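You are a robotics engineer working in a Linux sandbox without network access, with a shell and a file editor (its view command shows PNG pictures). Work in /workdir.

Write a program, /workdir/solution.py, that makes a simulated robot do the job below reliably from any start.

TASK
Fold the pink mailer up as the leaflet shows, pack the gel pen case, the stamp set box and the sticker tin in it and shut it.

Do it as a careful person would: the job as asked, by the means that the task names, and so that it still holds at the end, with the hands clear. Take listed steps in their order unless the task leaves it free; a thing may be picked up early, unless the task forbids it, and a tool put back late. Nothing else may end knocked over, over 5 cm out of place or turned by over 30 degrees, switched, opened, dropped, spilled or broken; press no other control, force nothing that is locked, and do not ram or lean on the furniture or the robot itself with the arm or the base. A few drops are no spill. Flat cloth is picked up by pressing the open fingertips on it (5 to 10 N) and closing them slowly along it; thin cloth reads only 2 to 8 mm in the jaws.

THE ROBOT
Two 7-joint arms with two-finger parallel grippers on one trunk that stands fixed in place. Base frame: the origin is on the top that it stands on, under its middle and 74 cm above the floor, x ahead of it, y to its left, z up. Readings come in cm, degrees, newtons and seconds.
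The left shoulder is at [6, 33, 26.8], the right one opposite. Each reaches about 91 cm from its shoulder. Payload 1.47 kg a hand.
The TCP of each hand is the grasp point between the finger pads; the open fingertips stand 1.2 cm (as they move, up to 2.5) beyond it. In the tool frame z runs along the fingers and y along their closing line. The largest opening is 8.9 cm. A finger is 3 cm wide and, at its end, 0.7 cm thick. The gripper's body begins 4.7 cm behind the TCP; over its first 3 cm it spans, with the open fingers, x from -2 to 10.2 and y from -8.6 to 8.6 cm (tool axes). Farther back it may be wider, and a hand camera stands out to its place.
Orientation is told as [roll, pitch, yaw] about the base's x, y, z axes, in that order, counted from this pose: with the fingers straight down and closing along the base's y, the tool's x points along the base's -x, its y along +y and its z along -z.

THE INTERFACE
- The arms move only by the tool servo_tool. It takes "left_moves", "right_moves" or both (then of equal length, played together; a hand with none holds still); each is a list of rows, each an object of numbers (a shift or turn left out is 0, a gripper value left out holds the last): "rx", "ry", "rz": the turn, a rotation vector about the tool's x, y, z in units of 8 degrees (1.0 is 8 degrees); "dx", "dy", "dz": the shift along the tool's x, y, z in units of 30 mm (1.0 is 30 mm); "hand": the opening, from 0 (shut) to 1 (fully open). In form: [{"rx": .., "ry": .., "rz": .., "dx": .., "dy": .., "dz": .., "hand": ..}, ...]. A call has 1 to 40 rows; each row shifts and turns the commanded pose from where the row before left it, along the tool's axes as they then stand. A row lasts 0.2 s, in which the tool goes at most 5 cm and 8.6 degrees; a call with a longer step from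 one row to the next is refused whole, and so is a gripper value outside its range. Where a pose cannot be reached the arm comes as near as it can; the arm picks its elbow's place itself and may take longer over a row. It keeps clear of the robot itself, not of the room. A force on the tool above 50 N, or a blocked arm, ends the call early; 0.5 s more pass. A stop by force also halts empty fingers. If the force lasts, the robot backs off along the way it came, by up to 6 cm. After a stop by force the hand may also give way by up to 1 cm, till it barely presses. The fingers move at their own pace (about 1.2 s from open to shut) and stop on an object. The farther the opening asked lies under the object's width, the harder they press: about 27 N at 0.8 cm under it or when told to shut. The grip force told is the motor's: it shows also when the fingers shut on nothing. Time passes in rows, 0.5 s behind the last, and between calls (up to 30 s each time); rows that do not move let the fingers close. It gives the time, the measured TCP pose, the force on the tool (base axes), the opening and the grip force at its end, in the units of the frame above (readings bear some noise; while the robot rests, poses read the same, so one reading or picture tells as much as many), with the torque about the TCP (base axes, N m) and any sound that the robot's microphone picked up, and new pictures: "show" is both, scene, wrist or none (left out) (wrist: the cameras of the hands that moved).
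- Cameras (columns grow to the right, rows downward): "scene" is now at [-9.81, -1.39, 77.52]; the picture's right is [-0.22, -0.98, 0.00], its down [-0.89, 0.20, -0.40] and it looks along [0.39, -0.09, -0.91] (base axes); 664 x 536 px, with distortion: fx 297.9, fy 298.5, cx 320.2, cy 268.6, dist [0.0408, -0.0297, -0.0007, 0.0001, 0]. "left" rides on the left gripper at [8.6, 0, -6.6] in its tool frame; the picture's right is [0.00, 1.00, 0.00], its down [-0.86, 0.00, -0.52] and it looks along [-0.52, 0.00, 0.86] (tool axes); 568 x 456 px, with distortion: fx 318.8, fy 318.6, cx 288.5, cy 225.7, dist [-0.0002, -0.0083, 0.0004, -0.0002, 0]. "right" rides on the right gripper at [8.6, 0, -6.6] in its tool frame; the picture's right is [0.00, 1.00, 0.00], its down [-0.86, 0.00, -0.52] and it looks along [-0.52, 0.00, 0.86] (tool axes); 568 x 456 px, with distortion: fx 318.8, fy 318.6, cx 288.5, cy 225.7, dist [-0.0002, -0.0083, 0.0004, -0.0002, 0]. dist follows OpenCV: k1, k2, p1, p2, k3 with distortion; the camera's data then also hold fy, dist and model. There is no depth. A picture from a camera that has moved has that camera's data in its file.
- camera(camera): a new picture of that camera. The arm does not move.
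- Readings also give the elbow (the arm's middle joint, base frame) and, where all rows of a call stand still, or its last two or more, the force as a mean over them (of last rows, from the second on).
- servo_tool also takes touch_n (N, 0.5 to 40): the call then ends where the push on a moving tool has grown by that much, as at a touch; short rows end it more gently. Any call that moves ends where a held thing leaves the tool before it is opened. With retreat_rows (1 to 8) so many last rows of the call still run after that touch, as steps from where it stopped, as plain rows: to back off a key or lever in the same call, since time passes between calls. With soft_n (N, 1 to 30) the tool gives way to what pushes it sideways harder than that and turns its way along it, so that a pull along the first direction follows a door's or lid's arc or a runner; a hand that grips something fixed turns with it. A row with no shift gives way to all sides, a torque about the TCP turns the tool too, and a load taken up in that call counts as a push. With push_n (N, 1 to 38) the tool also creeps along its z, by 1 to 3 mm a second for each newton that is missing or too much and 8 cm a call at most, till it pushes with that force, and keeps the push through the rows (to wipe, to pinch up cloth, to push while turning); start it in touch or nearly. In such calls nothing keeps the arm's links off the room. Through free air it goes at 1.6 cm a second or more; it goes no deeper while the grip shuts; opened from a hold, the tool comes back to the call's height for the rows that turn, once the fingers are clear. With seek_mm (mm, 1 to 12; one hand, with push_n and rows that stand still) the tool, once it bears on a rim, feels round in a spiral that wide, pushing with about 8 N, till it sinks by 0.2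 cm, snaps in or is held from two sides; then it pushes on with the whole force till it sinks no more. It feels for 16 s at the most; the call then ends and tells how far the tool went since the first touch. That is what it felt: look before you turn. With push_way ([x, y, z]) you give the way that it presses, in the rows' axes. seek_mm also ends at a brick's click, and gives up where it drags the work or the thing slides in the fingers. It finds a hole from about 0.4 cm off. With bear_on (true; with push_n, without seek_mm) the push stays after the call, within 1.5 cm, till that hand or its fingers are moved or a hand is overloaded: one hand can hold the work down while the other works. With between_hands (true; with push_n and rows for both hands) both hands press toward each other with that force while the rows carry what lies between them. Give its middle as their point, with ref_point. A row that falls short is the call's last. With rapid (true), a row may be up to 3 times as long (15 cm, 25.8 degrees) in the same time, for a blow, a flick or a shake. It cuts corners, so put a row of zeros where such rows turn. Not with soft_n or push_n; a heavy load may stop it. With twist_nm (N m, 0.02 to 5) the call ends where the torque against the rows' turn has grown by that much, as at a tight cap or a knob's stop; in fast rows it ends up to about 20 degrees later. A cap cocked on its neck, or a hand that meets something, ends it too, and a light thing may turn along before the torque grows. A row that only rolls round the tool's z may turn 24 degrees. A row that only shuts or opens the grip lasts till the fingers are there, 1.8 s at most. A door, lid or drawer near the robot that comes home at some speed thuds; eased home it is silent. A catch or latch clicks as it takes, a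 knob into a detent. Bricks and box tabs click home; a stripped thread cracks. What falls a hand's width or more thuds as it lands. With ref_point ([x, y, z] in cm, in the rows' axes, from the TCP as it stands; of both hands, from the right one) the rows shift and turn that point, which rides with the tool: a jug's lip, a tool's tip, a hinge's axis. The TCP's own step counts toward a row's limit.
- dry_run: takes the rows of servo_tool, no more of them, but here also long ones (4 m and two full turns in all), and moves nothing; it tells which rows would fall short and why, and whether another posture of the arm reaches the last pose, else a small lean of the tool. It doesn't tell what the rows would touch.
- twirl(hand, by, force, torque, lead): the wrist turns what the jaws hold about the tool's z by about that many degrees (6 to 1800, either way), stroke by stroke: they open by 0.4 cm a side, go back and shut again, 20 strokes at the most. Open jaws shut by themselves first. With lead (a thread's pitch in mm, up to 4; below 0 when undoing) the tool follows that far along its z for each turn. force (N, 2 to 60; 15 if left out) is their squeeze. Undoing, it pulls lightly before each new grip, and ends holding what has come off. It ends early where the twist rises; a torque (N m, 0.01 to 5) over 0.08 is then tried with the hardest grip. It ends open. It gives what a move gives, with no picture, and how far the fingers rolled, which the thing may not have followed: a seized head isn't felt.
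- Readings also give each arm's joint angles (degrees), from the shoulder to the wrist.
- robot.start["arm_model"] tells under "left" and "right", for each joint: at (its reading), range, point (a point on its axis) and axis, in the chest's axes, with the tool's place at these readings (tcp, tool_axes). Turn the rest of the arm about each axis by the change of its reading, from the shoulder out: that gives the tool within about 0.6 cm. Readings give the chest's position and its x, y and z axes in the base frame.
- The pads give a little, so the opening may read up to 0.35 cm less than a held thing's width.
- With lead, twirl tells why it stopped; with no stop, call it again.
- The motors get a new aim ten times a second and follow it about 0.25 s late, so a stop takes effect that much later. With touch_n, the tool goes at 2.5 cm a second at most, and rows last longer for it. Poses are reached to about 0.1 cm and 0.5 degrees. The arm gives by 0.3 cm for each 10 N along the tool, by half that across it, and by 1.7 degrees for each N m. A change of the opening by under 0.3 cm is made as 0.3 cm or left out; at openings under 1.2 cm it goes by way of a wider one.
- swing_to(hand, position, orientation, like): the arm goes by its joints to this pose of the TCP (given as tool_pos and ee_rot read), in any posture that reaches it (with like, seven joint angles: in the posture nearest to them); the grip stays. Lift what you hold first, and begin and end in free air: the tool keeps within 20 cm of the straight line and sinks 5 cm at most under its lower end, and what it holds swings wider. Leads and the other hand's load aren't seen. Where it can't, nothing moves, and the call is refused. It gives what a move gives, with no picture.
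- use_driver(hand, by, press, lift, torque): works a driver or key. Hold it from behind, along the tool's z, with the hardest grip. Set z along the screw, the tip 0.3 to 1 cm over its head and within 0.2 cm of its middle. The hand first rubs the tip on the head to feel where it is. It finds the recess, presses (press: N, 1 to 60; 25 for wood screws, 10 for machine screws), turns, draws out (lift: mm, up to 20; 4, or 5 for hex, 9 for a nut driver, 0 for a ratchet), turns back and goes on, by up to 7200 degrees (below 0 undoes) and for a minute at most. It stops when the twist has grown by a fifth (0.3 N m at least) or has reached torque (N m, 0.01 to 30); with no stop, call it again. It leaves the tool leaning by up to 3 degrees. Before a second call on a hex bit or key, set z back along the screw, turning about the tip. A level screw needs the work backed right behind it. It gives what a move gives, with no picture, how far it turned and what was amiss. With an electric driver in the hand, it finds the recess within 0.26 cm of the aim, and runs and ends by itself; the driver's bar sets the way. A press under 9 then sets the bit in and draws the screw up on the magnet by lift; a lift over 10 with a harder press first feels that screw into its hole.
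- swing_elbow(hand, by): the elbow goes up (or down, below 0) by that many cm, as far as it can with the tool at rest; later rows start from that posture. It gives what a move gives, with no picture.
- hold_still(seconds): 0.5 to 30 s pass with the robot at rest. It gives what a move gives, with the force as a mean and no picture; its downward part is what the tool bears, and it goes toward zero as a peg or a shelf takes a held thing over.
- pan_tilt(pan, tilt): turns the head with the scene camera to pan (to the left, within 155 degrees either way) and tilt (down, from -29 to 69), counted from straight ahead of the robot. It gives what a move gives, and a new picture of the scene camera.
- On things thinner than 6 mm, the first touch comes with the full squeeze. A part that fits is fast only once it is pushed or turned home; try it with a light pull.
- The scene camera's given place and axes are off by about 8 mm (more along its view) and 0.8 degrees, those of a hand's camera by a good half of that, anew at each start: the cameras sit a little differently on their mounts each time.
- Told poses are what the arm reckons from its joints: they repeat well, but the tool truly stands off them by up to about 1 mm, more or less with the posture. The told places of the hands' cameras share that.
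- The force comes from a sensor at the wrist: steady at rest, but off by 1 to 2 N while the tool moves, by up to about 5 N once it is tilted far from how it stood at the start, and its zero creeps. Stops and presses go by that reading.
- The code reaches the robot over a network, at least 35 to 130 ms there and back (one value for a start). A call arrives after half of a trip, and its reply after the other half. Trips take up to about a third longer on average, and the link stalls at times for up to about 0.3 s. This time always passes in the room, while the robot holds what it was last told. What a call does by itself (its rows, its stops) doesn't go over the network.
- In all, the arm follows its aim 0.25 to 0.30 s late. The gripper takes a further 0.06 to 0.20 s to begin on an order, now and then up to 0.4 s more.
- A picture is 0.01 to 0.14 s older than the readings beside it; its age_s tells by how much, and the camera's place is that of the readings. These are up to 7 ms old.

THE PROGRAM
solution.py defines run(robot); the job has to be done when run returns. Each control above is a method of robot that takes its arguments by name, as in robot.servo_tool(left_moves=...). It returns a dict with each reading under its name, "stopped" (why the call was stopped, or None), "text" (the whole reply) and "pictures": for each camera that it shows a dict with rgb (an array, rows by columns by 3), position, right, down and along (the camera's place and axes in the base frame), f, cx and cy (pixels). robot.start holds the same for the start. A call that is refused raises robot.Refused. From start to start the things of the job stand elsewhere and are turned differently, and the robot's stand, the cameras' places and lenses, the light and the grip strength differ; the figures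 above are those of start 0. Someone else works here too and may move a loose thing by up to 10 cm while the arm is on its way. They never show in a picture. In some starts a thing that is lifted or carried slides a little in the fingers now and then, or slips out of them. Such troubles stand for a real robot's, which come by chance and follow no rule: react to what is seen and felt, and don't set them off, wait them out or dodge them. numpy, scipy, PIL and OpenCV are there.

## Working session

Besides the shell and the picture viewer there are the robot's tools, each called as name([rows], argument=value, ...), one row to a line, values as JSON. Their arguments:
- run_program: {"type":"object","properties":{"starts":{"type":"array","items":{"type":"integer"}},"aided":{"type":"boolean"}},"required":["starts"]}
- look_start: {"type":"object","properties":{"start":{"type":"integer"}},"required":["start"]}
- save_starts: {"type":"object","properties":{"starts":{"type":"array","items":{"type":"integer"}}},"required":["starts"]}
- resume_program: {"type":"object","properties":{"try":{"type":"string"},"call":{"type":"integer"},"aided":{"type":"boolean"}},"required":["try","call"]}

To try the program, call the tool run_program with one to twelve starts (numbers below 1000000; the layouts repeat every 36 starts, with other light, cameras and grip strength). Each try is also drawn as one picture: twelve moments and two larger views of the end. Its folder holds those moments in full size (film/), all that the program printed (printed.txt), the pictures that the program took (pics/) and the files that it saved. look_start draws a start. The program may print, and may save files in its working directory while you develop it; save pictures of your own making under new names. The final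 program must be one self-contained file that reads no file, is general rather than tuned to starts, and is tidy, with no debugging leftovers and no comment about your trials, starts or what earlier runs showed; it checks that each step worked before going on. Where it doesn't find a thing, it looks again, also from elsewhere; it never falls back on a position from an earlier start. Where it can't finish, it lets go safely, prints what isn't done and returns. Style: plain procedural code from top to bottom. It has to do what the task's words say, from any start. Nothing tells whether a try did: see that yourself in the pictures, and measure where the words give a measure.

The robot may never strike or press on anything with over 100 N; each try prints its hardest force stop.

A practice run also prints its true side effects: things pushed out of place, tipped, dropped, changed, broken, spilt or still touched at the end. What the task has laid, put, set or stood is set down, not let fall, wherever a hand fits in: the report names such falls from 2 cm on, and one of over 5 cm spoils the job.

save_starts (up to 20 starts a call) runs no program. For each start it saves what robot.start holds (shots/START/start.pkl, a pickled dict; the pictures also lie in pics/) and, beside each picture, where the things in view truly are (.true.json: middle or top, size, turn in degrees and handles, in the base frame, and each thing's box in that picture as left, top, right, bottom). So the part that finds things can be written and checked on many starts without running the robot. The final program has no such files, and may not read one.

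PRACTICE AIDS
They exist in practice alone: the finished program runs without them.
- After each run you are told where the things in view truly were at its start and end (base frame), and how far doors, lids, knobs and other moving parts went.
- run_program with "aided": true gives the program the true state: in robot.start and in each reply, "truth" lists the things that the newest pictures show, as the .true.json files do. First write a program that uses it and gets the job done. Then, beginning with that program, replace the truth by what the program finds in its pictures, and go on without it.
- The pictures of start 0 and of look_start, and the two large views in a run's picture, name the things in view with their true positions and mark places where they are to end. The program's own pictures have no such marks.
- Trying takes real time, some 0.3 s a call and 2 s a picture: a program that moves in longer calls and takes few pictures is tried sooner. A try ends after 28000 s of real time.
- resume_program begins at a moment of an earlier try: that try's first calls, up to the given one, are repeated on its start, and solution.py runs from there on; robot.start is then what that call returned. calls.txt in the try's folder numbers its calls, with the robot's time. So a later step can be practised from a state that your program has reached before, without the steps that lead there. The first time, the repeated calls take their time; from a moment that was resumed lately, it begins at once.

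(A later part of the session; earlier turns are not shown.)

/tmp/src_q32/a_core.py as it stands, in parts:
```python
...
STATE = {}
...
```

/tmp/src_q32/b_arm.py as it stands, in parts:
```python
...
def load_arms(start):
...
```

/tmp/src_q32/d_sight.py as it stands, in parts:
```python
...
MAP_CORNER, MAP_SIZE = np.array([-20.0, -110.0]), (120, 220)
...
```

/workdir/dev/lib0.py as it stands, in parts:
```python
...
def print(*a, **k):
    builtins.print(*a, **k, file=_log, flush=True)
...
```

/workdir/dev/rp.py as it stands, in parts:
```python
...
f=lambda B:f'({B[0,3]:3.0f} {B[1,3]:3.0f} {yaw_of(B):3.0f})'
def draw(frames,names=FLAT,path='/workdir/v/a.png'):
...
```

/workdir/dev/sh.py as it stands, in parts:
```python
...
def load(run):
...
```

```bash
cd /workdir; sed -n 322,512p src/g_steps.py
```

```text
    check(hand, ('back', 'lid') if 'lid' in STATE['folds'] else ('back',))


def right_walls(hand, angle):
    """Presses two pinched ears down, so that their walls come up by an angle."""
    nudge(hand, lag(hand) * Z)
    zero = force(hand)[2]
    feel_down(hand, 4, 1.6, 0.2)
    goal = measured(hand)[2, 3] - 0.085 * angle
    for _ in range(24):
        over, push = measured(hand)[2, 3] - goal, force(hand)[2] - zero
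        if over < 0.1 or push > 26:
            break
        # The ears slide at about 11 N but stick at first; what the arm has given beyond that comes as a jump.
        nudge(hand, -np.clip(over - 0.15 - max(push - 11, 0) / 14, 0.04, 0.3) * Z)
    note('  pressed', round(angle), round(force(hand)[2] - zero), round(measured(hand)[2, 3] - goal, 2), round(measured(hand)[2, 3] - 2.4, 2))
    nudge(hand, (lag(hand) - 0.05) * Z, 0.3)
    set_folds(back=88, front=88)


def take_ears(hand):
    """Pinches the two folded ears and takes the mailer over from the other hand. The front wall is first made to lean
    like the back wall; pressing the ears down then rights both."""
    other, angle = OTHER[hand], np.clip(STATE['folds']['back'], 77.5, 79.5)
    hinge = STATE['box'] @ about([HALF_DEPTH, 0, CARD / 2], Y, 90 - angle) @ inverse(STATE['box'])
    move(other, placed(hinge, [aim(other)]), 1.0, 4.0)
    # On their way the fingertips lay the floor flat, should it have tilted in the other hand.
    follow(hand, [straddle(0, 9, z, 4.0) for z in (10, 1.6, 0.45, 0.45, 2.1)])
    follow(hand, [straddle(0, 9.1, 2.1, 1.0)], 0.5)
    grip(hand, 0)
    holding(hand)
    grip(other, 3)
    nudge(other, 8 * Z)
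    right_walls(hand, 89 - angle)


def keep_upright(hand):
    """Rights the walls, which have given way a little, by the ears that this hand holds."""
    for _ in range(3):
        right_walls(hand, 4)
        check_back(OTHER[hand])
        if STATE['folds']['back'] > 85.5:
            return
    raise Trouble('the walls do not come upright')


def get_under_side(hand):
    """Has the other hand tilt the mailer and lay the side wall down on this hand's fingers; more steeply if they meet its edge."""
    other = OTHER[hand]
    G = own_grip(other)
    follow(hand, UNDER_SIDE[:1])
    zero = force(hand)
    for tilt in (10.5, 15):
        follow(other, [(shift(z=0.2 * tilt) @ about([0, HALF_WIDTH, 0], -X, tilt) @ G, 0.0)], 1.0, 3.0)
        follow(hand, UNDER_SIDE[1:], 2.0)
        note('  under', tilt, np.linalg.norm(force(hand) - zero).round(1))
        if np.linalg.norm(force(hand) - zero) < 4.5:
            return lay_down(other, G)
        follow(hand, UNDER_SIDE[1::-1], 2.0)
    lay_down(other, G)
    raise Trouble(f'the {hand} hand does not get under its side wall')


def roll_side(hand):
    """Raises a side wall, rolls it over the ears and presses its tabs into the floor, while the other hand holds the far side."""
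    other = OTHER[hand]
    get_under_side(hand)
    follow(hand, SIDE_UP[:1], 2.0)
    set_folds(**{hand + ' outer': 25})
    picture = take_picture(hand)
    share = fit_mailer([picture], STATE['box'], STATE['folds'], (hand + ' outer',))[3]
    note('  side share', round(share, 2))
    if share < 0.4 or any([sticks_out(picture, angles) for angles in ({hand + ' outer': 0}, {'front': 52})]) or opening(other) < 0.15:
        follow(hand, UNDER_SIDE[::-1], 2.0)
        set_folds(**{hand + ' outer': 0})
        raise Trouble(f'the mailer has slipped from the {other} hand')
    follow(hand, SIDE_UP[1:], 2.0)
    clicks = STATE['clicks']
    for push, way in ((24, SIDE_OVER), (36, SIDE_AGAIN), (36, SIDE_AGAIN)):
        follow(hand, way, 1.0)
        jammed = grip(hand, 0) > 1.3
        note('side', hand, 'width', opening(hand), 'clicks', STATE['clicks'] - clicks)
        nudge(hand, -0.3 * Z)
        grip(hand, 3)
        follow(hand, [straddle(0.5, 9.25, 9, 3)])
        if jammed:
            continue
        follow(hand, [straddle(0.5, 9.2, 8.7, 0)])
        grip(hand, 0)
        follow(hand, [straddle(0.5, 9.2, 7.6, 0)])
        press_down(hand, push)
        nudge(hand, (lag(hand) + 2) * Z)
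        note('  clicks', STATE['clicks'] - clicks)
        if STATE['clicks'] >= clicks + 2:
            break
        # Ears that ride high keep the wall's top from closing; the other hand presses its side down too.
        feel_down(other, 6, 0.6, 0.2)
    if STATE['clicks'] == clicks:
        raise Trouble(f'the tabs of the {hand} side have not clicked home')
    set_folds(**{f'{hand} {name}': 90 for name in ('outer', 'top', 'inner', 'front ear', 'back ear')})


def pinch_side(hand):
    """Pinches a finished side wall."""
    follow(hand, [straddle(0.5, 9.25, 9.5, 3.5)])
    grip(hand, 3.5)
    follow(hand, [straddle(0.5, 9.25, 2.3, 3.5)])
    follow(hand, [straddle(0.5, 9.25, 2.3, 1.3)], 0.5)
    grip(hand, 0)
    holding(hand, 0.6)


def bend_lid_back(hand):
    """Leaves the lid leaning back, to make room for a hand in the tray."""
    check_back(hand)
    follow(hand, bending_way())
    wait(3)
    follow(hand, bending_way()[3:4] + pokes([(0, 5, 14.5), (2, 16, 15)]))
    set_folds(lid=-20)


def take_front(hand, y, angle=90):
    """Pinches the front wall, which stands at an angle, and brings it upright."""
    go_to(hand, [front_pinch(y, 10.5, 2.4, angle)])
    grip(hand, 2.4)
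    follow(hand, [front_pinch(y, 3, 2.4, angle)])
    follow(hand, [front_pinch(y, angle=angle)])
    grip(hand, 0)
    holding(hand)
    follow(hand, [front_pinch(y, angle=a) for a in (*np.arange(angle, 90, 8), 90)], 1.0, 4.0)
    STATE['pinch'] = y
    set_folds(front=90)


def let_go(hand):
    grip(hand, max(opening(hand), 2.4))
    nudge(hand, 8 * Z)


def take_anew(lead):
    """Lets go of the mailer, looks how it lies and takes it by a finished side, or else by its front wall."""
    helper = OTHER[lead]
    for hand in HANDS:
        if 0.15 < opening(hand) or measured(hand)[2, 3] < RIM:
            let_go(hand)
            nudge(hand, max(19 - measured(hand)[2, 3], 0) * Z)
        go_to(hand, LOOKOUT)
    if locked(helper):
        check(helper, ('lid',))
        pinch_side(helper)
    else:
        set_folds(front=52, back=min(STATE['folds'].get('back', 0), 72))
        check(lead, ('back', 'front'))
        take_front(lead, 4, STATE['folds']['front'])


def locked(hand):
    return STATE['folds'].get(hand + ' inner') == 90


def fold_walls(lead):
    """Does what is still to be done to the walls. The hands take turns: one holds the mailer while the other works on its side."""
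    helper = OTHER[lead]
    if not locked(helper):
        if STATE['folds'].get('back', 0) < 57:
            slide(lead, FLAT)
            raise_back(lead)
        if slide(lead, WALLED):
            check_back(helper)
        fold_ears(helper)
        check_back(helper)
        take_front(helper, max(4, 6.5 - STATE['pinch']))
        let_go(lead)
        check_back(lead)
        fold_ears(lead)
        follow(lead, RIGHTING_BACK)
        set_folds(back=79)
        check_back(lead)
        take_ears(lead)
        bend_lid_back(helper)
        keep_upright(lead)
        roll_side(helper)
        pinch_side(helper)
        grip(lead, 3)
        follow(lead, [straddle(0, 9.25, 10, 3)])
    check(lead, ('lid',))
    roll_side(lead)


def fold_tray():
    """Folds the blank into an open tray. Gives the hand that has led."""
```

```bash
cd /workdir/dev; cat > q40.py <<'E'
from rp import *
R=pickle.load(open('/tmp/rooms_new.pkl','rb')); st0=pickle.load(open('../shots/0/start.pkl','rb')); load_arms(st0)
by={}
for st in R: by[st%36]=st
ims=[]
for l in (3,11):
    room_,B,items=R[by[l]]; STATE.update(room=room_,items=items,pinch=4.0)
    print(l,f(B),{k:f(v) for k,v in items.items()})
    draw([(B,('',))],path='/tmp/t.png'); ims.append(cv2.imread('/tmp/t.png'))
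print(MAP_CORNER,MAP_SIZE)
cv2.imwrite('/workdir/v/a.png',np.vstack(ims))
E
python3 q40.py; cat ../src/b_arm.py
```

```text
3 ( 68 -44  16) {'gel pen case': '( 47 -26 169)', 'stamp set box': '( 48 -18 169)', 'sticker tin': '( 50  -9 169)'}
11 ( 18 -16 -45) {'gel pen case': '( 42   4 155)', 'stamp set box': '( 46  11 155)', 'sticker tin': '( 49  19 155)'}
[ -20. -110.] (120, 220)
# ---------------------------------------------------------------- the arms' reach

UPPER_ARM, FOREARM = 29.8, 35.1
SHORTEST, UPRIGHT_SHORTEST, LONGEST = 14.5, 11.5, 62.0


def load_arms(start):
    chest = pose(start['chest position'], np.array(start['chest axes']).T)
    STATE['arms'] = {}
    for hand in HANDS:
        model = start['arm_model'][hand]
        axes = np.array([unit(a) for a in model['axis']]) @ chest[:3, :3].T
        cross = np.array([np.cross(np.eye(3), a) for a in axes])
        tool = chest @ pose(model['tcp'], Rotation.from_matrix(np.array(model['tool_axes']).T).as_matrix())
        STATE['arms'][hand] = dict(at=np.array(model['at']), range=np.array(model['range']), axes=axes, cross=cross,
                                   cross2=cross @ cross, points=apply(chest, model['point']), tool=tool)


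def forward(hand, angles):
    """The tool's pose and the joints' points and axes at these joint angles."""
    arm = STATE['arms'][hand]
    change = np.radians(angles - arm['at'])[:, None, None]
    turns = np.eye(3) + np.sin(change) * arm['cross'] + (1 - np.cos(change)) * arm['cross2']
    R, p, points, axes = np.eye(3), np.zeros(3), np.empty((7, 3)), np.empty((7, 3))
    for i in range(7):
        points[i], axes[i] = R @ arm['points'][i] + p, R @ arm['axes'][i]
        R = R @ turns[i]
        p = points[i] - R @ arm['points'][i]
    return pose(p, R) @ arm['tool'], points, axes


def solve_joints(hand, T, angles, rounds=40, settle=0):
    """Joint angles near the given ones that reach a pose, or None. The first `settle` rounds also ease the posture."""
    low, high = (STATE['arms'][hand]['range'] + [4, -4]).T
    for k in range(rounds):
        now, points, axes = forward(hand, angles)
        error = np.r_[T[:3, 3] - now[:3, 3], 25 * cv2.Rodrigues(T[:3, :3] @ now[:3, :3].T)[0].ravel()]
        size = np.linalg.norm(error)
        if size < 0.1 and k >= settle:
            return angles
        J = np.vstack([np.cross(axes, now[:3, 3] - points).T, 25 * axes.T])
        J_inv = J.T @ np.linalg.inv(J @ J.T + 2.0 * np.eye(6))
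        change = J_inv @ error * min(1, 12 / (size + 1e-9))
        if k < settle:
            ease = -0.3 * ((2 * angles - low - high) / (high - low)) ** 5 - np.radians(angles) * [0, 0, 0.1, 0, 0.03, 0, 0]
            change += ease - J_inv @ (J @ ease)
        angles = np.clip(angles + np.degrees(change), low, high)
    return None


def strain(hand, angles):
    low, high = STATE['arms'][hand]['range'].T
    return np.sum(((2 * angles - low - high) / (high - low)) ** 6) + np.radians(angles) ** 2 @ [0, 0, 0.3, 0, 0.05, 0, 0]


def posture_for(hand, T):
    """Easy joint angles for a pose, or None."""
    arm = STATE['arms'][hand]
    wrist = apply(T, [0, 0, -25]) - arm['points'][0]
    bearing = np.degrees(np.arctan2(wrist[1], wrist[0])) * np.sign(arm['axes'][0][2])
    found = []
    for twist, bend in ((0, 70), (70, 70), (-70, 70), (0, -20)):
        for roll in (-100, 100):
            found.append(solve_joints(hand, T, np.array([bearing, 10, 0, 90, twist, bend, roll], float), 60, 35))
    return min((angles for angles in found if angles is not None), key=lambda angles: strain(hand, angles), default=None)


def swing(hand, waypoint):
    """Goes by the joints to a waypoint in free air, in an easy posture."""
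    T, width = waypoint
    angles = posture_for(hand, T)
    if angles is None:
        note('no posture', hand, T[:3, 3])
        return False
    orientation = Rotation.from_matrix(T[:3, :3] @ TOOL_DOWN).as_euler('xyz', degrees=True)
    try:
        take_reply(STATE['robot'].swing_to(hand=hand, position=T[:3, 3].tolist(), orientation=orientation.tolist(), like=angles.tolist()))
    except STATE['robot'].Refused as why:
        note('swing refused', hand, why)
        return False
    if STATE['reply']['stopped'] or pose_gap(measured(hand), T) > 1.0:
        note('swing stopped', STATE['reply']['stopped'])
        take_measured_aim(hand)
        return False
    STATE['aim'][hand] = T, aim(hand)[1]
    return True


def untwist(hand):
    """Where a free arm has wound itself into a strained posture, swings it into an easy one, high over the table."""
    here, now = aim(hand), strain(hand, joints(hand))
    if now < 0.2:
        return
    above = eased(hand, (shift(z=max(40 - here[0][2, 3], 0)) @ here[0], here[1]))
    angles = posture_for(hand, above[0])
    if angles is not None and strain(hand, angles) < 0.8 * now - 0.1:
        note('untwist', hand, joints(hand).round(), angles.round())
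        move(hand, [above], 4.5)
        swing(hand, above)
        move(hand, [here], 4.5)


def shoulder(hand):
    return STATE['arms'][hand]['points'][0]


def to_wrist(hand, T):
    """The line from the shoulder to the middle of the wrist, for one pose of the tool or for many."""
    z = T[..., :3, 2]
    line = T[..., :3, 3] - 26.9 * z - shoulder(hand)
    across = line - np.sum(line * z, axis=-1, keepdims=True) * z
    return line - 7.6 * across / np.linalg.norm(across, axis=-1, keepdims=True)


def stretch(hand, T):
    return np.linalg.norm(to_wrist(hand, T), axis=-1)


def elbow_sticks_out(hand, T):
    """Whether the raised elbow would get so far from the table's front edge that it could meet a wall behind the table."""
    line, length = to_wrist(hand, T), stretch(hand, T)
    rise = np.arcsin(line[2] / length) + np.arccos(np.clip((UPPER_ARM ** 2 + length ** 2 - FOREARM ** 2) / (2 * UPPER_ARM * length), -1, 1))
    elbow = shoulder(hand) + UPPER_ARM * np.cos(rise) * unit(line * [1, 1, 0])
    return np.cos(rise) < 0 and room('table', elbow) > max(72, room('table', shoulder(hand)) + 12)


def wrist_roll(hand, T):
    """How far the camera's side is turned from the way that the arm points."""
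    out = T[..., :2, 3] - 26.9 * T[..., :2, 2] - shoulder(hand)[:2]
    return (np.degrees(np.arctan2(T[..., 1, 0], T[..., 0, 0]) - np.arctan2(out[..., 1], out[..., 0])) + 180) % 360 - 180


def eased(hand, waypoint):
    """The waypoint, with the wrist leaning towards the shoulder as far as the arm's length asks, or away from it for the elbow's sake."""
    T, width = waypoint
    tips = apply(T, [0, 0, tip_length(width)])
    for _ in range(90):
        lean = 0.5 if stretch(hand, T) > LONGEST else -0.5 * elbow_sticks_out(hand, T)
        if not lean:
            break
        T = about(tips, unit(np.cross(shoulder(hand) - tips, T[:3, 2])), lean) @ T
    return T, width


def polar(hand, T, roll):
    """A pose as seen from the shoulder: bearing, distance, height, the camera's roll (near the given one) and the lean."""
    x, y, z = T[:3, 3] - shoulder(hand) * [1, 1, 0]
    bearing = np.degrees(np.arctan2(y, x))
    axis = np.cross(-Z, T[:3, 2])
    lean = axis / np.sinc(np.arccos(np.clip(-T[2, 2], -1, 1)) / np.pi)
    heading = yaw_of(Rotation.from_rotvec(-lean).as_matrix() @ T[:3, :3])
    return np.array([bearing, np.hypot(x, y), z, roll + (heading - bearing - roll + 180) % 360 - 180, *lean[:2]])


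def round_shoulder(hand, start, end, height=0.0):
    """A way between two waypoints that goes round the shoulder, no lower than a height."""
    roll = wrist_roll(hand, start[0])
    if abs(roll) > 120 and pose_gap(start[0], measured(hand)) < 3:
        roll = SIDE[hand] * joints(hand)[6]
    ends = np.array([polar(hand, start[0], roll), polar(hand, end[0], wrist_roll(hand, end[0]))])
    ends[:, 2] = np.maximum(ends[:, 2], height)
    count = 2 + int(np.max(np.abs(ends[1] - ends[0])[:4] / [12, 12, 12, 30]))
    way = []
    for bearing, distance, z, roll, *lean in np.linspace(*ends, count):
        axes = Rotation.from_rotvec([*lean, 0]).as_matrix() @ turn(Z, bearing + roll + 180) @ TOOL_DOWN
        way.append(eased(hand, (pose(shoulder(hand) * [1, 1, 0] + [distance * cos(bearing), distance * sin(bearing), z], axes), end[1])))
    return way + [end] if pose_gap(way[-1][0], end[0]) > 0.1 else way


def travel(hand, waypoint, height=0.0, step=4.5, carrying=False):
    """Takes a hand through free air to a waypoint, no lower than a height on the way."""
    way = round_shoulder(hand, aim(hand), waypoint, height)
    if move(hand, way, step, 8.4, carrying=carrying):
        return True
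    above = max(way[-2:], key=lambda w: w[0][2, 3]) if height else waypoint
    return not STATE['reply']['stopped'] and swing(hand, above) and move(hand, [waypoint], step, carrying=carrying)


def hand_balls(width):
    """Balls (middle in the tool's frame, radius) that cover a hand and its wrist."""
    tip = tip_length(width)
    fingers = [(x, s * (width / 2 + y), tip - z, r) for s in (1, -1)
               for x, y, z, r in ((0.8, 0.3, 0.7, 1.0), (-0.8, 0.3, 0.7, 1.0), (0, 0.6, 2.2, 1.7), (0, 1.0, 4.2, 1.8), (0, 2.6, 6.3, 2.0))]
    return np.array(fingers + [(0, 0, -6.5, 2.8), (0, 4.5, -7.5, 2.4), (0, -4.5, -7.5, 2.4), (8.8, 0, -6.8, 3.0), (6, 0, -10, 3.0),
                               (-3.5, 0, -10.6, 3.0), (0, 0, -11.5, 5.0), (0, 0, -17, 4.8), (0, 0, -22, 4.8), (0, 0, -27, 5.2)])


def robot_balls(hand):
    """Balls in the base frame that cover an arm as it stands."""
    balls = hand_balls(opening(hand))
    _, points, _ = forward(hand, joints(hand))
    chain = [points[0] * [1, 1, 0], points[0], points[3], points[5], points[6]]
    links = [np.r_[p, 6.5] for a, b in zip(chain, chain[1:]) for p in np.linspace(a, b, 8)]
    return np.vstack([np.c_[apply(measured(hand), balls[:, :3]), balls[:, 3]], links])
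```

View /workdir/v/a.png

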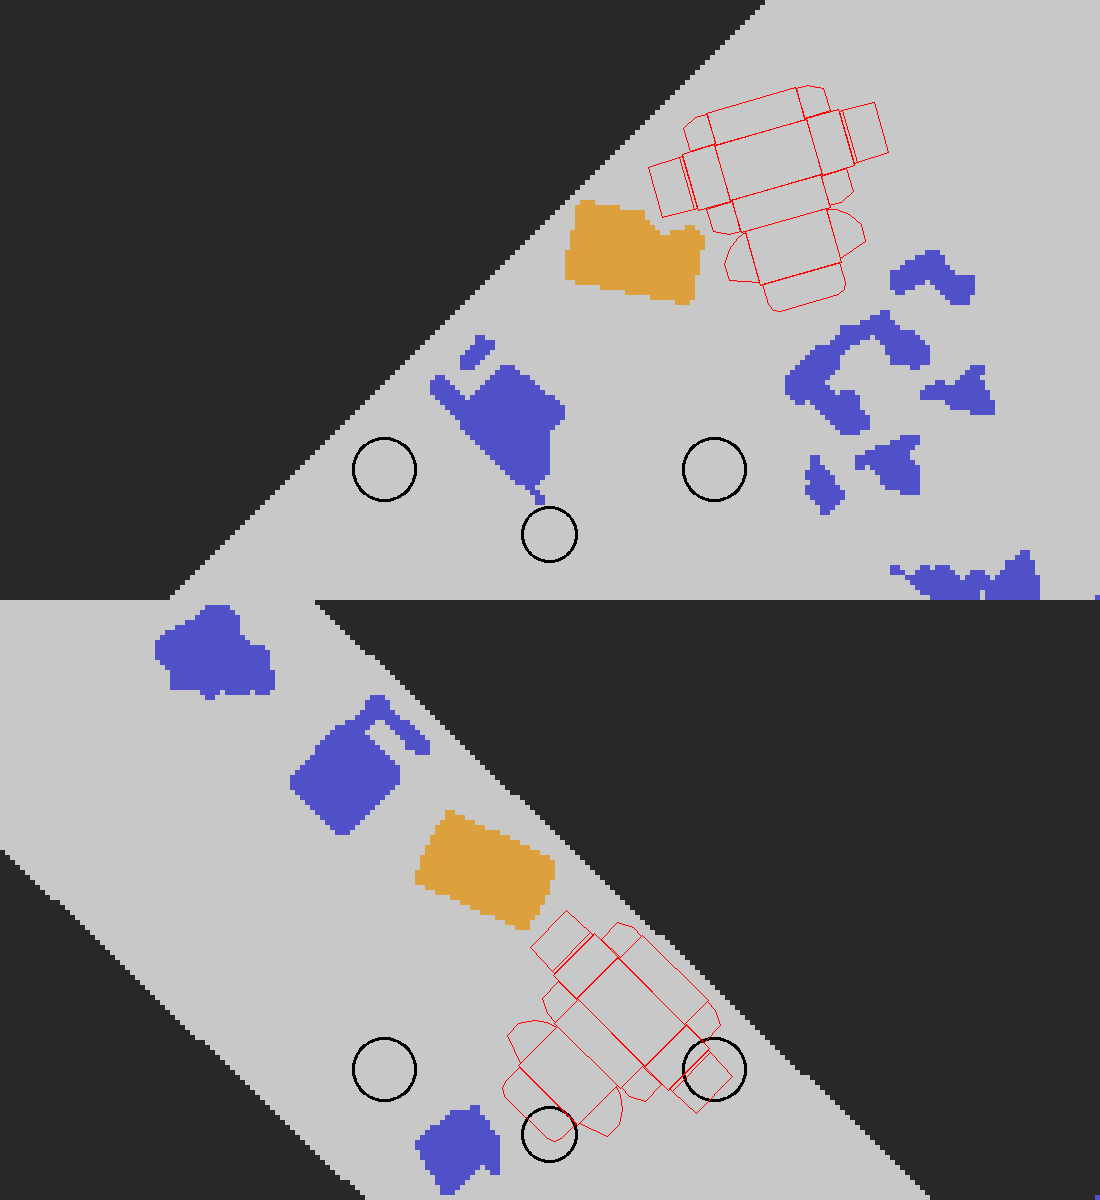

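```bash
cd /workdir; cat src/e_ways.py; ls runs | grep -E "_start(551|587|11|47|407|443|479|515)$"
```

```text
# ---------------------------------------------------------------- the hands' ways round the mailer
# A way is a list of waypoints in the mailer's frame, for the left hand. The right hand takes its mirror image.

MIRROR = np.diag([1.0, -1.0, 1.0, 1.0])
RIM, LIFTED = 7.0, 75
HINGE = np.array([-HALF_DEPTH, 0, 6.89])


def sided(hand, way):
    return way if hand == 'left' else [(MIRROR @ T @ MIRROR, width) for T, width in way]


def leaning(lean, camera=X, ahead=0.0):
    """Tool axes with the wrist leaning out to the side, and perhaps a little to the front."""
    return turn(Y, ahead) @ tool_axes(Z * cos(lean) + Y * sin(lean), camera)


def pokes(points, lean=52, ahead=0.0):
    """Shut fingers that come in from the side."""
    return [fingers_at(point, leaning(lean, X, ahead)) for point in points]


def prop(point, axes):
    """Shut fingers with their lowest corner on a point."""
    return fingers_at(point, axes, 0.0, -np.sign(np.round(axes[2, :2], 3)) * [1.4, 0.6])


def pad(x, y, z, tilt, width=FULL, lean=0.0):
    """The front finger's tip on a point, the hand closing across the front wall."""
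    axes = leaning(lean, Y, tilt)
    return fingers_at([x, y, z], axes, width, (0, width / 2 * np.sign(axes[0, 1])))


def front_pinch(y=4.0, z=3.0, width=0.0, angle=90):
    """Fingers on either side of the front wall, which stands at an angle."""
    T, _ = fingers_at([HALF_DEPTH, y, z], leaning(15, Y), max(width, CARD))
    return about([HALF_DEPTH, 0, CARD / 2], Y, 90 - angle) @ T, width


def straddle(x, y, z, width):
    """Fingers on either side of a side wall."""
    return fingers_at([x, y, z], leaning(0, X, 4), width)


def roller(y, z, lean, width):
    """The inner finger's tip on a point, the hand closing across a side wall."""
    axes = leaning(lean, X, 4)
    return fingers_at([0.5, y, z], axes, width, (0, -np.sign(axes[1, 1]) * width / 2))


def on_rim(y, z):
    return fingers_at([0, y, z], leaning(20, Y), FULL, (-1.5, 0))


def edges(points, y=2.0, edge=-1, ahead=6):
    """The rear (-1) or front (1) lower corner of shut fingers on points (x, z)."""
    axes = leaning(50, X, ahead)
    return [fingers_at([x, y, z], axes, 0.0, (1.5 * edge, -0.65 * np.sign(axes[2, 1]))) for x, z in points]


LOOKOUT = pokes([(6, 17, 22)], 25)
WING_VIEW, LID_VIEW = pokes([(-6, 21, 19)], 42), pokes([(0, 22, 15)], 50)
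LOOKOUTS = LOOKOUT + pokes([(12, 18, 28)], 15) + pokes([(8, 6, 36)], 0)
OVERLOOKS = [fingers_at(point, leaning(15, -Y)) for point in ([-4, 11, 24], [16, 8, 20])]
ON_FLOOR = [fingers_at([0, 0, CARD], leaning(0), 7.0), fingers_at([0, 6, CARD], leaning(20, Y), 7.0, (1.5, 0))]


def lifting_way(y):
    """The front finger goes under the half raised front wall, carries its edge up and ends astride the wall."""
    y = min(y + 5, 4)
    way = [pad(13.5, y, 2, 15), pad(13, y, 0.25, 15)]
    for angle in (8, 16, 24, 32, 42, 52, 62, 73):
        x, z = HALF_DEPTH + 0.15 * sin(angle) + WALL * cos(angle), 0.15 - 0.15 * cos(angle) + WALL * sin(angle)
        bite, lag = np.interp(angle, [32, 50], [0.5, 0.1]), np.interp(angle, [8, 42, 73], [0.7, 0.9, 3.4])
        way.append(pad(x - bite - lag * sin(15) / cos(15), y, max(0.25, z - lag), 15, lean=np.interp(angle, [42, 73], [0, 15])))
    return way + [pad(6.75, y, 2.85, 15, 1.5, 15), front_pinch(y, angle=LIFTED)]


def tipped(angle):
    """How the front wall moves when the floor is tipped over the back crease and the wall is kept nearly upright."""
    return (shift(z=-np.interp(angle, [60, 90], [0, 0.15])) @ about([-HALF_DEPTH, 0, CARD / 2], -Y, angle)
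            @ about([HALF_DEPTH, 0, CARD / 2], -Y, min(5, angle / 9) - angle))


def retreat(spot):
    """From a prop on the back wall, out past the tipped floor."""
    return [(shift(*offset) @ spot[0], 0.0) for offset in ((-0.5, 0.5, 1.7), (-2.2, 7.7, 10.8), (-4, 15, 20))]


def ear_way(end, wall, up):
    """Round an ear of the front (1) or back (-1) wall, which stands at an angle, folding it in."""
    sweep = [(-2.6 if end > 0 else -3.3, 13.3), (1.0, 13.1), (3.5, 11.6), (5.2, 9.6), (5.0, 7.5), (4.0, 5.9), (2.9, 5.2)]
    return pokes([(end * (HALF_DEPTH + up * cos(wall) - inside * sin(wall)), y,
                   CARD / 2 + up * sin(wall) + max(0, inside - 1.5) * cos(wall)) for inside, y in sweep])


TO_FRONT_EAR = pokes([(8.4, 16, 11)])
TO_BACK_EAR = pokes([(1, 6, 3), (0, 9, 3.5), (0, 12, 5), (-1, 17.5, 4), (-9.5, 17.5, 3)])
FROM_BACK_EAR = pokes([(-2, 5.4, 3), (-1.2, 5.4, 9), (0, 17.5, 11)])
RIGHTING_BACK = pokes([(-15, 17.5, 12), (-15, 12.8, 12), (-6, 12.8, 13.5), (-11, 12.8, 13.5), (-11, 17.5, 13.5), (0, 17.5, 13)])
UNDER_SIDE = [roller(26, 11, 42, 0), roller(25, 2.8, 42, 0), roller(21.6, 2.8, 42, 0)]
SIDE_UP = [roller(9.7 + 12.3 * cos(a), 12.3 * sin(a), 43, np.interp(a, [10, 85], [0, 5.0])) for a in (25, 40, 55, 70, 85)]
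SIDE_OVER = [roller(*row) for row in (
    (9.0, 11.0, 40, 5.0), (7.4, 10.0, 30, 4.8), (6.6, 8.8, 20, 4.6), (6.5, 7.0, 10, 4.5), (6.5, 5.8, 0, 4.4), (6.5, 4.2, 0, 3.9),
    (6.5, 2.3, 0, 3.5), (6.8, 1.9, 0, 3.1), *[(9.8 - width, 0.95, 0, width) for width in np.arange(2.8, 1.2, -0.3)], (8.75, 0.95, 0, 1.0))]
SIDE_AGAIN = [roller(*row) for row in (
    (14, 14, 50, 7.0), (14, 8.6, 50, 7.0), (10, 8.6, 50, 7.0), (7.8, 9.6, 50, 7.0), (6.2, 10, 50, 7.0), (6.6, 8.5, 40, 5.2), (6.5, 7.0, 20, 4.5))] + SIDE_OVER[4:]


def wing_way(lid):
    """Round a wing of the lid, which leans forward by an angle, folding it in; and the way out again.
    The push begins low down and far out, where it bends the wing's crease sooner than the lid's."""
    sweep = [(7, 19, 5.6), (-3.6, 19, 2.7), (-3.6, 12.5, 2.7), (0, 12.5, 2.7), (1.8, 11.7, 2.9), (3.2, 10.5, 3.8), (4.6, 8.6, 5.0),
             (4.8, 6.3, 5.6), (3.6, 4.6, 5.6), (2.0, 3.8, 5.6)]
    out = [(5.7, 4.5, 5.6), (8.2, 7, 5.6), (8.7, 17, 5.6)]
    return [pokes(apply(about(HINGE, Y, lid), HINGE + part)) for part in (sweep, out)]


def bending_way():
    """Against the lid's inside, bending it back."""
    spots = [apply(about(HINGE, Y, angle), HINGE + [1.7, 3.8, 6.5]) for angle in (0, -20, -40, -62)]
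    return pokes([(1, 15, 14), (0, 3.8, 13.4)] + spots, ahead=18)


def lid_spot(lid, along):
    """A point (x, z) on the lid's outside."""
    return apply(about(HINGE, Y, lid), HINGE + [-CARD / 2, 0, along])[::2]


def behind_lid(lid):
    return [edges([lid_spot(lid - 15, 9.5)], y, 1, 0)[0] for y in (19, 6)]


TUCK_BEND = edges([(9.5, 7.3), (9.45, 4.5), (9.35, 1.7), (8.75, 2.6), (7.9, 4.0), (6.9, 5.8), (5.8, 7.4), (4.4, 7.8)])
TUCK_ROUND = edges([(6.5, 7.6), (10, 8), (10.5, 14), (6.3, 14.5)])
TUCK_IN = edges([(6.3, 12), (5.6, 10.9), (4.5, 10.6), (3.1, 10.7), (3.3, 9.6), (3.8, 8.4), (4.3, 7.5)])
LID_HOME = edges([lid_spot(a, 10) for a in (58, 70, 78, 85, 90, 91.5)], 2, 1, 0)


def item_grasp(end, lean, back):
    """Fingers across an item, in the frame under its middle, with the camera over one end and the wrist leaning to the other."""
    axes = tool_axes(Z * cos(lean) - end * X * sin(lean), end * X)
    return pose([-end * back, 0, 0.4 + 1.5 * sin(lean)], axes)


GRASPS = [item_grasp(end, lean, back) for lean, back in ((0, 0.0), (20, 0.0), (20, 2.4)) for end in (1, -1)]


046_start11
060_start11
094_start11
097_start11
098_start407
111_start479
113_start515
115_start551
118_start551
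118_start587
```

```bash
cd /workdir; sed -n 1,400p src/a_core.py | sed -n 95,330p
```

```text
def placed(T, waypoints):
    return [(T @ P, width) for P, width in waypoints]


# ---------------------------------------------------------------- moving

def measured(hand):
    reply = STATE['reply']
    axes = Rotation.from_euler('xyz', reply[hand + '_ee_rot'], degrees=True).as_matrix() @ TOOL_DOWN
    return pose(reply[hand + '_tool_pos'], axes)


def force(hand):
    return np.array(STATE['reply'][hand + '_wrist_force'], float)


def torque(hand):
    return np.array(STATE['reply'][hand + '_ft_torque'], float)


def opening(hand):
    return STATE['reply'][hand + '_gripper_width']


def joints(hand):
    return np.array(STATE['reply'][hand + '_joint angles'], float)


def aim(hand):
    """The waypoint that the hand was last told."""
    return STATE['aim'][hand]


def take_measured_aim(hand):
    STATE['aim'][hand] = measured(hand), STATE['aim'][hand][1]


def split_into_rows(ways, step, swivel):
    """Waypoints for every row, per hand, from the hands' aims along their ways."""
    last = {hand: aim(hand) for hand in ways}
    rows = {hand: [] for hand in ways}
    for targets in zip(*ways.values()):
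        legs = {}
        for hand, (T, width) in zip(ways, targets):
            start = last[hand][0]
            legs[hand] = T[:3, 3] - start[:3, 3], Rotation.from_matrix(start[:3, :3].T @ T[:3, :3]).as_rotvec(), width
        count = int(max(max(1, np.ceil(np.linalg.norm(d) / step - 1e-6), np.ceil(np.degrees(np.linalg.norm(r)) / swivel - 1e-6))
                        for d, r, _ in legs.values()))
        for hand, (d, r, width) in legs.items():
            start, start_width = last[hand]
            for k in np.arange(1, count + 1) / count:
                axes = start[:3, :3] @ Rotation.from_rotvec(k * r).as_matrix()
                rows[hand].append((pose(start[:3, 3] + k * d, axes), start_width + k * (width - start_width)))
            last[hand] = rows[hand][-1]
    return rows


def row_between(a, b):
    step = inverse(a[0]) @ b[0]
    values = np.r_[step[:3, 3] / 3.0, Rotation.from_matrix(step[:3, :3]).as_rotvec(degrees=True) / 8.0]
    row = dict(zip(('dx', 'dy', 'dz', 'rx', 'ry', 'rz'), map(float, values)))
    if abs(a[1] - b[1]) > 1e-6:
        row['hand'] = float(np.clip(b[1] / FULL, 0, 1))
    return row


def take_reply(reply):
    STATE['reply'] = reply
    STATE['clicks'] += sum(line.count('click') for line in reply['text'].splitlines() if line.startswith('heard'))
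    return reply


def move_hands(ways, step=3.0, swivel=8.0, carrying=False, resumes=3, **options):
    """Takes one or both hands along their waypoints. Tells whether they got to the end."""
    rows = split_into_rows(ways, step, swivel)
    count = len(next(iter(rows.values())))
    for first in range(0, count, 40):
        moves = {}
        for hand in rows:
            part = [aim(hand)] + rows[hand][first:first + 40]
            moves[hand + '_moves'] = [row_between(a, b) for a, b in zip(part, part[1:])]
            STATE['aim'][hand] = part[-1]
        reply = take_reply(STATE['robot'].servo_tool(**moves, **options))
        if reply['stopped']:
            note('stopped:', reply['stopped'])
            # A stop drops the aims of both hands. One for card that parts from the fingers does no harm.
            row = re.search(r'row (\d+)', reply['stopped'])
            at = min(first + (int(row.group(1)) if row else 40), count) - 1
            rest = {hand: rows.get(hand, [aim(hand)] * count)[at:] for hand in HANDS}
            for hand in HANDS:
                STATE['aim'][hand] = measured(hand), rest[hand][0][1]
            if carrying or not resumes or 'left the tool' not in reply['stopped']:
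                return False
            return move_hands(rest, step, swivel, resumes=resumes - 1, **options)
        astray = any(pose_gap(measured(hand), aim(hand)[0]) > 2.5 + 0.1 * np.linalg.norm(force(hand)) for hand in rows)
        if astray or 'out of reach' in reply['text']:
            for hand in rows:
                note('short:', hand, round(pose_gap(measured(hand), aim(hand)[0]), 1), joints(hand), [l[l.index('can:'):] for l in reply['text'].splitlines() if 'out of reach' in l])
                take_measured_aim(hand)
            return False
    return True


def pose_gap(A, B):
    """The distance between two poses, a degree counting as 0.2 cm."""
    step = inverse(A) @ B
    return np.linalg.norm(step[:3, 3]) + 0.2 * np.degrees(Rotation.from_matrix(step[:3, :3]).magnitude())


def move(hand, way, step=3.0, swivel=8.0, **options):
    return move_hands({hand: way}, step, swivel, **options)


def nudge(hand, offset, step=3.0, **options):
    T, width = aim(hand)
    return move(hand, [(pose(offset) @ T, width)], step, **options)


def grip(hand, width):
    """Opens or shuts the fingers and gives the opening that they reach."""
    STATE['aim'][hand] = aim(hand)[0], width
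    if take_reply(STATE['robot'].servo_tool(**{hand + '_moves': [{'hand': float(width / FULL)}, {'dx': 0.0}]}))['stopped']:
        note('grip stopped', STATE['reply']['stopped'])
        aims = {h: [aim(h)] * 4 for h in HANDS}
        for h in HANDS:
            take_measured_aim(h)
        move_hands(aims)
    return opening(hand)


def wait(seconds):
    take_reply(STATE['robot'].hold_still(seconds=float(seconds)))


def lag(hand):
    """How far a hand stands above the pose that it was told."""
    return measured(hand)[2, 3] - aim(hand)[0][2, 3]


def press_down(hand, push, give=0.0):
    """Lowers a hand that hovers just over something until it bears on it with this force, or as nearly as the arm's give allows.
    It may yield (cm for each newton) to what pushes it sideways."""
    zero = force(hand)
    nudge(hand, -0.7 * Z, 0.35)
    for _ in range(9):
        felt = force(hand) - zero
        down, aside = np.clip(min((push - felt[2]) / 30, 3.1 - lag(hand)), 0, 0.6), give * felt[:2]
        if down < push / 200 and np.linalg.norm(aside) < 0.12:
            break
        if not nudge(hand, [*aside, -down], 0.3) and 'blocked' in (STATE['reply']['stopped'] or ''):
            return False
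    return force(hand)[2] - zero[2] > 0.6 * push
```

```bash
cd /workdir; cut -c1-260 runs/118_start551/log.txt | grep -v -E "^\s*(truth|look|fit)" | head -90; echo ======; cut -c1-260 runs/118_start587/log.txt | head -70
```

```text
[11s c5] survey [0.66, 0.7, 0.55]
[17s c9] survey [0.66, 0.7, 0.56]
[17s c9] == drag
[17s c9] lead left 127 [array([ 18., -16., -45.]), array([ 29., -24., -45.])] (np.float64(0.9), np.float64(0.0))
[28s c12] look l ok 0.95 moved(-0.3 -0.1 -0) | true (-0.3 -0.5 z0.2 y0 t0)
[37s c18] stopped: stopped in row 3 (left hand): the held thing left the tool; the commanded pose is now the measured one
[40s c20] look l ok 0.96 moved(-2.8 0.9 -4) | true (-0.2 -0.5 z0.2 y0 t0)
[40s c20] lead right 8 [array([ 25., -21., -49.]), array([ 29., -22., -49.])] (np.float64(0.3), np.float64(0.5))
[41s c22] look l ok 0.94 moved(0.0 0.0 -0) | true (-0.3 -0.6 z0.2 y0 t0)
[50s c29] stopped: stopped in row 3 (left hand): the held thing left the tool; the commanded pose is now the measured one
[51s c31] look l ok 0.95 moved(-1.6 -1.0 -2) | true (-0.3 -0.6 z0.2 y0 t0)
[51s c31] lead right 1 [array([ 27., -22., -51.])] (np.float64(0.3), np.float64(0.5))
[62s c34] untwist right [  4. -59. -26. 161. -11.  66. -47.] [-23. -47.  -3. 129.  11.  91. -63.]
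[66s c38] look r ok 0.96 moved(-0.3 -0.3 0) | true (-0.0 -0.3 z0.2 y-0 t0)
[69s c40] look r ok 0.97 moved(0.3 -0.4 0) | true (-0.3 0.1 z0.2 y-0 t0)
[73s c41] untwist left [-15.  35.  85. 102. -21.  71. -67.] [ 50.  10.   2.  78.  15.  92. -88.]
[78s c45] look l ok 0.96 moved(-0.5 -0.0 -0) | true (0.1 0.1 z0.2 y-0 t0)
[81s c47] look l ok 0.94 moved(0.4 0.3 0) | true (-0.3 -0.2 z0.2 y-1 t0)
[81s c47] calibrated 4 0.94 {'left': array([-0.1,  0.2,  0.3, -0.4, -0. , -0.1]), 'right': array([ 0. , -0.2,  1.3, -0.8, -0.4,  0.2])}
[81s c47] == raise_front right
[81s c47]   pin 3 6 1.0 -4.5
[87s c48] untwist right [-53. -58.  57. 157.  49.  75. 108.] [-41. -44.  27. 119.  20. 103. 124.]
[94s c53] look r ok 0.80 moved(0.4 -0.3 -1) | true (-0.4 -0.0 z0.2 y0 t0)
[101s c60] look r ok 0.80 moved(0.1 -0.0 -0) | true (-0.4 0.1 z0.2 y0 t0)
[106s c65]   on table False
[109s c68]   edge force 0.7 1.51
[114s c71]   edge force 9.2 1.04
[116s c72] stopped: stopped in row 3 (right hand): the held thing left the tool; the commanded pose is now the measured one
[138s c82] look r ok 0.97 moved(-0.8 0.4 0) front=-1 | true (-0.0 -0.4 z0.2 y-0 t0) front=1
[138s c82] == drag
[138s c82] lead right 2 [array([ 27., -21., -51.])] (np.float64(0.3), np.float64(0.5))
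[144s c85] untwist right [ 17. -66. -34. 161. -23.  70. -35.] [-23. -49.  -3. 130.  11.  92. -63.]
[148s c89] look r ok 0.89 moved(0.2 -0.3 -0) front=4 | true (-0.2 -0.1 z0.2 y0 t0) front=1
[152s c91] look r ok 0.97 moved(-0.1 0.0 0) front=1 | true (-0.1 -0.2 z0.2 y-0 t0) front=1
[155s c93] look l ok 0.94 moved(-0.0 0.0 -0) front=1 | true (-0.1 -0.2 z0.2 y-0 t0) front=1
[158s c95] look l ok 0.95 moved(0.1 0.0 0) front=1 | true (-0.2 -0.2 z0.2 y-0 t0) front=1
[158s c95] calibrated 4 0.95 {'left': array([-0.1,  0.2,  0.3, -0.5, -0.2, -0.1]), 'right': array([ 0.1, -0.2,  1.3, -0.8, -0.5,  0.1])}
[158s c95] == raise_front right
[158s c95]   pin 3 6 2.0 -4.5
[164s c96] untwist right [-53. -60.  57. 157.  50.  77. 108.] [-42. -44.  28. 119.  21. 104. 124.]
[171s c101] look r ok 0.79 moved(0.3 -0.3 -1) front=-0 | true (-0.4 0.0 z0.2 y0 t0) front=1
[178s c108] look r ok 0.77 moved(0.1 0.0 -0) front=-1 | true (-0.4 0.0 z0.2 y1 t0) front=1
[186s c115]   edge force 9.8 1.02
[198s c120] plan tuck 3 [array([ 31., -24., -46.])] (np.float64(0.4), np.float64(21.8))
[202s c121]   tilt 0.0
[204s c122] == raise_back right
[206s c125] look l ok 0.95 moved(0.1 0.3 0) | true (-0.1 -0.3 z0.2 y0 t0)
[206s c125]   pin back 0
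[222s c135]   tip 110 0.24 [ 0.  1. 11.]
[223s c136]   tip 120 0.24 [-1.  1. 10.]
[224s c137]   tip 130 0.24 [-2.  2.  9.]
[225s c138] short: right 2.8 [ 35.2 -69.8  28.9 178.8  25.5  54.6 171.6] ["can: row 1 (row 1: the arm would meet the robot's body; short by 0.9 cm and 0.0 degrees)"]
[231s c142] look l ok 0.60 moved(0.2 -0.5 -1) back=63 | true (-0.2 -0.2 z0.3 y-0 t7) front=96 back=55
[231s c142] plan inner 35 [array([ 30.,  24., -10.])] (np.float64(6.0), np.float64(7.2))
[236s c143]   tilt 0.0
[246s c147] look l ok 0.82 moved(-0.4 -1.1 13) back=52 | true (0.3 -0.1 z0.2 y1 t0) back=54
[246s c147] == fold_ears left
[266s c153] untwist left [  81.   50. -131.  139.   47.  104.  -63.] [-33. -28.  -2. 116.  21. 103. -26.]
[274s c157] look l ok 0.73 moved(0.8 1.7 -15) back=60 | true (-0.1 -0.1 z0.2 y-1 t0) back=60 lbe=-6
[274s c157] == take_front left
[290s c167] look r ok 0.78 moved(0.1 0.4 0) back=59 | true (-0.1 -0.6 z0.2 y0 t0) lbe=-6 back=60 lw=-13
[290s c167] == fold_ears right
[314s c175] look r ok 0.76 moved(0.1 -0.2 -0) back=55 | true (-0.3 -0.4 z0.2 y0 t0) lbe=-6 back=59 lw=-13
[314s c175] == take_ears right
[342s c203]   pressed 12 28 0.44 0.43
[343s c204] == bend_lid_back left
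[347s c206] look l ok 0.61 moved(-0.3 0.2 1) back=92 | true (0.1 -0.2 z0.2 y0 t0) back=59 rw=21
[375s c232]   pressed 4 28 0.3 0.4
[378s c235] look l ok 0.72 moved(0.0 0.0 0) back=73 lid=-20 | true (0.0 -0.1 z0.2 y0 t0) back=59 rw=21 lid=-0
[396s c256]   pressed 4 26 0.32 0.42
[398s c259] look l ok 0.67 moved(-0.0 0.1 0) back=73 lid=-20 | true (0.0 -0.2 z0.2 y0 t0) back=59 rw=21 lid=-0
[416s c280]   pressed 4 26 0.31 0.42
[418s c283] look l ok 0.70 moved(0.0 0.0 0) back=73 lid=-20 | true (-0.0 -0.1 z0.2 y0 t0) back=59 rw=21 lid=-0
[418s c283] TROUBLE anew the walls do not come upright
[418s c283] == take_anew right
[428s c290] look r ok 0.72 moved(0.1 -0.1 0) back=73 front=56 | true (-0.0 -0.2 z0.2 y-0 t1) rw=21 lw=-13
[428s c290] == take_front right
[440s c296] plan inner 2 [array([30., 28., -8.])] (np.float64(0.2), np.float64(0.6))
[445s c297]   tilt 0.0
[447s c300] look l ok 0.68 moved(-0.2 0.1 -0) back=76 lid=-23 | true (0.2 -0.1 z0.2 y1 t0) back=59 rw=21
[447s c300] == fold_ears left
[448s c302] look l ok 0.65 moved(0.1 -0.0 1) back=72 lid=-18 | true (0.0 -0.1 z0.2 y0 t0) back=59 rw=21
[448s c302] == take_front left
[465s c312] look r ok 0.83 moved(0.1 0.2 0) back=47 lid=15 | true (-0.1 -0.4 z0.2 y0 t0) back=60 lbe=-7 lid=-0
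[465s c312] == fold_ears right
[473s c314] untwist right [ -9. -14.  59. 130.  38.  42.  36.] [ 52. -12.  -0. 109.  14.  61.  56.]
[478s c318] look r ok 0.79 moved(-0.0 0.1 0) back=45 lid=23 | true (-0.1 -0.6 z0.2 y0 t0) back=62 lbe=-7 lid=1
[478s c318] == take_ears right
[496s c333]   pressed 12 8 0.09 1.15
[496s c334] == bend_lid_back left
======
[11s c5] survey [0.59, 0.64, 0.48]
[18s c9] survey [0.59, 0.67, 0.5]
[18s c9] == drag
[18s c9] lead left 124 [array([ 17., -16., -45.]), array([ 28., -25., -45.])] (np.float64(0.9), np.float64(0.0))
[29s c12] look l ok 0.95 moved(-0.2 -0.4 -0) | true (0.5 0.2 z0.2 y0 t0)
[40s c19] look l ok 0.97 moved(-2.9 -0.0 -5) | true (0.4 0.2 z0.2 y0 t0)
[40s c19] lead right 56 [array([ 23., -21., -50.]), array([ 27., -23., -50.])] (np.float64(0.3), np.float64(0.6))
[42s c21] look l ok 0.96 moved(-0.1 -0.0 -0) | true (0.5 0.2 z0.2 y0 t0)
[49s c26] stopped: stopped in row 5 (left hand): the held thing left the tool; the commanded pose is now the measured one
[52s c29] look l ok 0.94 moved(-1.8 -1.1 -2) | true (0.5 0.3 z0.2 y1 t0)
[52s c29] lead right 6 [array([ 25., -22., -52.]), array([ 28., -22., -52.])] (np.float64(0.2), np.float64(1.1))
[54s c31] look l ok 0.96 moved(-0.1 -0.0 -0) | true (0.5 0.4 z0.2 y1 t0)
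[62s c39] look l ok 0.95 moved(-0.9 -0.8 -0) | true (0.5 0.1 z0.2 y0 t0)
[62s c39] lead right 1 [array([ 27., -22., -52.])] (np.float64(0.2), np.float64(1.1))
[73s c42] untwist right [  3. -60. -26. 161. -12.  66. -46.] [-25. -48.  -3. 130.  11.  92. -63.]
[78s c46] look r ok 0.93 moved(0.3 -0.3 -1) | true (0.2 0.4 z0.2 y1 t0)
[81s c48] look r ok 0.89 moved(-0.1 0.8 0) | true (0.3 -0.4 z0.2 y1 t0)
[85s c49] untwist left [-13.  35.  82.  99. -22.  73. -70.] [ 49.  13.   2.  74.  15.  94. -91.]
[90s c53] look l ok 0.95 moved(0.9 -0.5 0) | true (-0.6 0.1 z0.2 y0 t0)
[93s c55] look l ok 0.90 moved(-0.5 0.5 -1) | true (-0.1 -0.4 z0.2 y1 t0)
[93s c55] calibrated 4 0.9 {'left': array([0.3, 0.1, 0. , 0.2, 0.4, 0.3]), 'right': array([ 0.5, -0.2, -0.4,  0.1, -0.5, -0.2])}
[93s c55] == raise_front right
[93s c55]   pin 3 16 1.0 -4.5
[99s c56] untwist right [-68. -76.  63. 154.  60.  91.  98.] [-43. -43.  27. 118.  20. 103. 124.]
[107s c61] look r ok 0.82 moved(-0.2 -0.1 0) | true (0.0 0.2 z0.2 y1 t0)
[115s c69] look r ok 0.78 moved(-0.0 0.1 -0) | true (0.2 0.1 z0.2 y1 t0)
[121s c74]   on table False
[124s c77]   edge force 16.3 1.62
[136s c82] plan tuck 19 [array([27.,  3., 31.])] (np.float64(2.9), np.float64(21.5))
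[141s c83]   tilt 0.0
[149s c84] stopped: stopped in row 33 (left hand): the arm was blocked (forearm on something outside); the commanded pose is now the measured one
[149s c84] == raise_back right
[151s c87] look l ok 0.84 moved(-0.1 -0.0 -0) | true (0.2 0.1 z0.2 y1 t0)
[151s c87]   pin back 1
[171s c98] stopped: stopped in row 13 (left hand): the arm was blocked (upper arm on something outside); the commanded pose is now the measured one
[171s c98]   tip 110 0.48 [0. 1. 3.]
[178s c101] stopped: stopped in row 3 (left hand): the arm was blocked (upper arm on something outside); the commanded pose is now the measured one
[180s c102] untwist left [103. -85. -39. 138. -39. 108. 102.] [ 13. -42.  -0. 124.  10.  98.  40.]
[184s c104] swing stopped stopped (left hand): the arm was blocked (upper arm on something outside); the commanded pose is now the measured one
[185s c106] look l ok 0.81 moved(-0.2 -0.1 0) back=73 | true (0.3 0.0 z0.2 y1 t1) back=10
[185s c106] plan inner 18 [array([ 30.,  28., -10.])] (np.float64(2.2), np.float64(1.5))
[190s c107]   tilt 0.0
[192s c108] stopped: stopped in row 4 (left hand): the arm was blocked (upper arm on something outside); the commanded pose is now the measured one
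[193s c109] untwist left [ 92. -73. -46. 148. -29.  93.  92.] [ 25. -39.  -3. 121.  11. 107.  48.]
[199s c113] look l ok 0.71 moved(0.1 0.1 0) back=80 | true (0.2 -0.0 z0.3 y0 t1) back=10
[199s c113] == fold_ears left
[201s c114] stopped: stopped in row 3 (left hand): the arm was blocked (forearm on something outside); the commanded pose is now the measured one
[201s c114] TROUBLE anew the left hand could not go its way
[201s c114] == take_anew right
[211s c121] look r BAD 0.48 moved(0.0 0.0 0) back=72 front=52 | true (-1.5 -0.2 z1.8 y2 t16) front=49
[213s c123] look r ok 0.61 moved(-3.5 -0.4 3) back=84 front=64 | true (2.0 0.1 z1.8 y-0 t16) front=49
[213s c123] == take_front right
[224s c129] plan inner 18 [array([29., 27., -8.])] (np.float64(2.2), np.float64(1.2))
[229s c130]   tilt 0.0
[232s c131] stopped: stopped in row 4 (left hand): the arm was blocked (forearm on something outside); the commanded pose is now the measured one
[233s c133] look l ok 0.60 moved(-0.9 0.5 1) back=93 | true (1.1 -0.4 z1.4 y-1 t12) front=78 back=18
[233s c133] == fold_ears left
[236s c134] stopped: stopped in row 4 (left hand): the arm was blocked (forearm on something outside); the commanded pose is now the measured one
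[236s c134] TROUBLE anew the left hand could not go its way
[236s c134] == take_anew right
[238s c135] stopped: stopped in row 6 (left hand): the arm was blocked (forearm on something outside); the commanded pose is now the measured one
[238s c135] TROUBLE anew the left hand could not get to its place
[238s c135] == take_anew right
[241s c136] stopped: stopped in row 6 (left hand): the arm was blocked (forearm on something outside); the commanded pose is now the measured one
[241s c136] TROUBLE anew the left hand could not get to its place
[241s c136] == take_anew right
[244s c137] stopped: stopped in row 6 (left hand): the arm was blocked (forearm on something outside); the commanded pose is now the measured one
[244s c137] TROUBLE anew the left hand could not get to its place
[244s c137] TROUBLE the left hand could not get to its place
```

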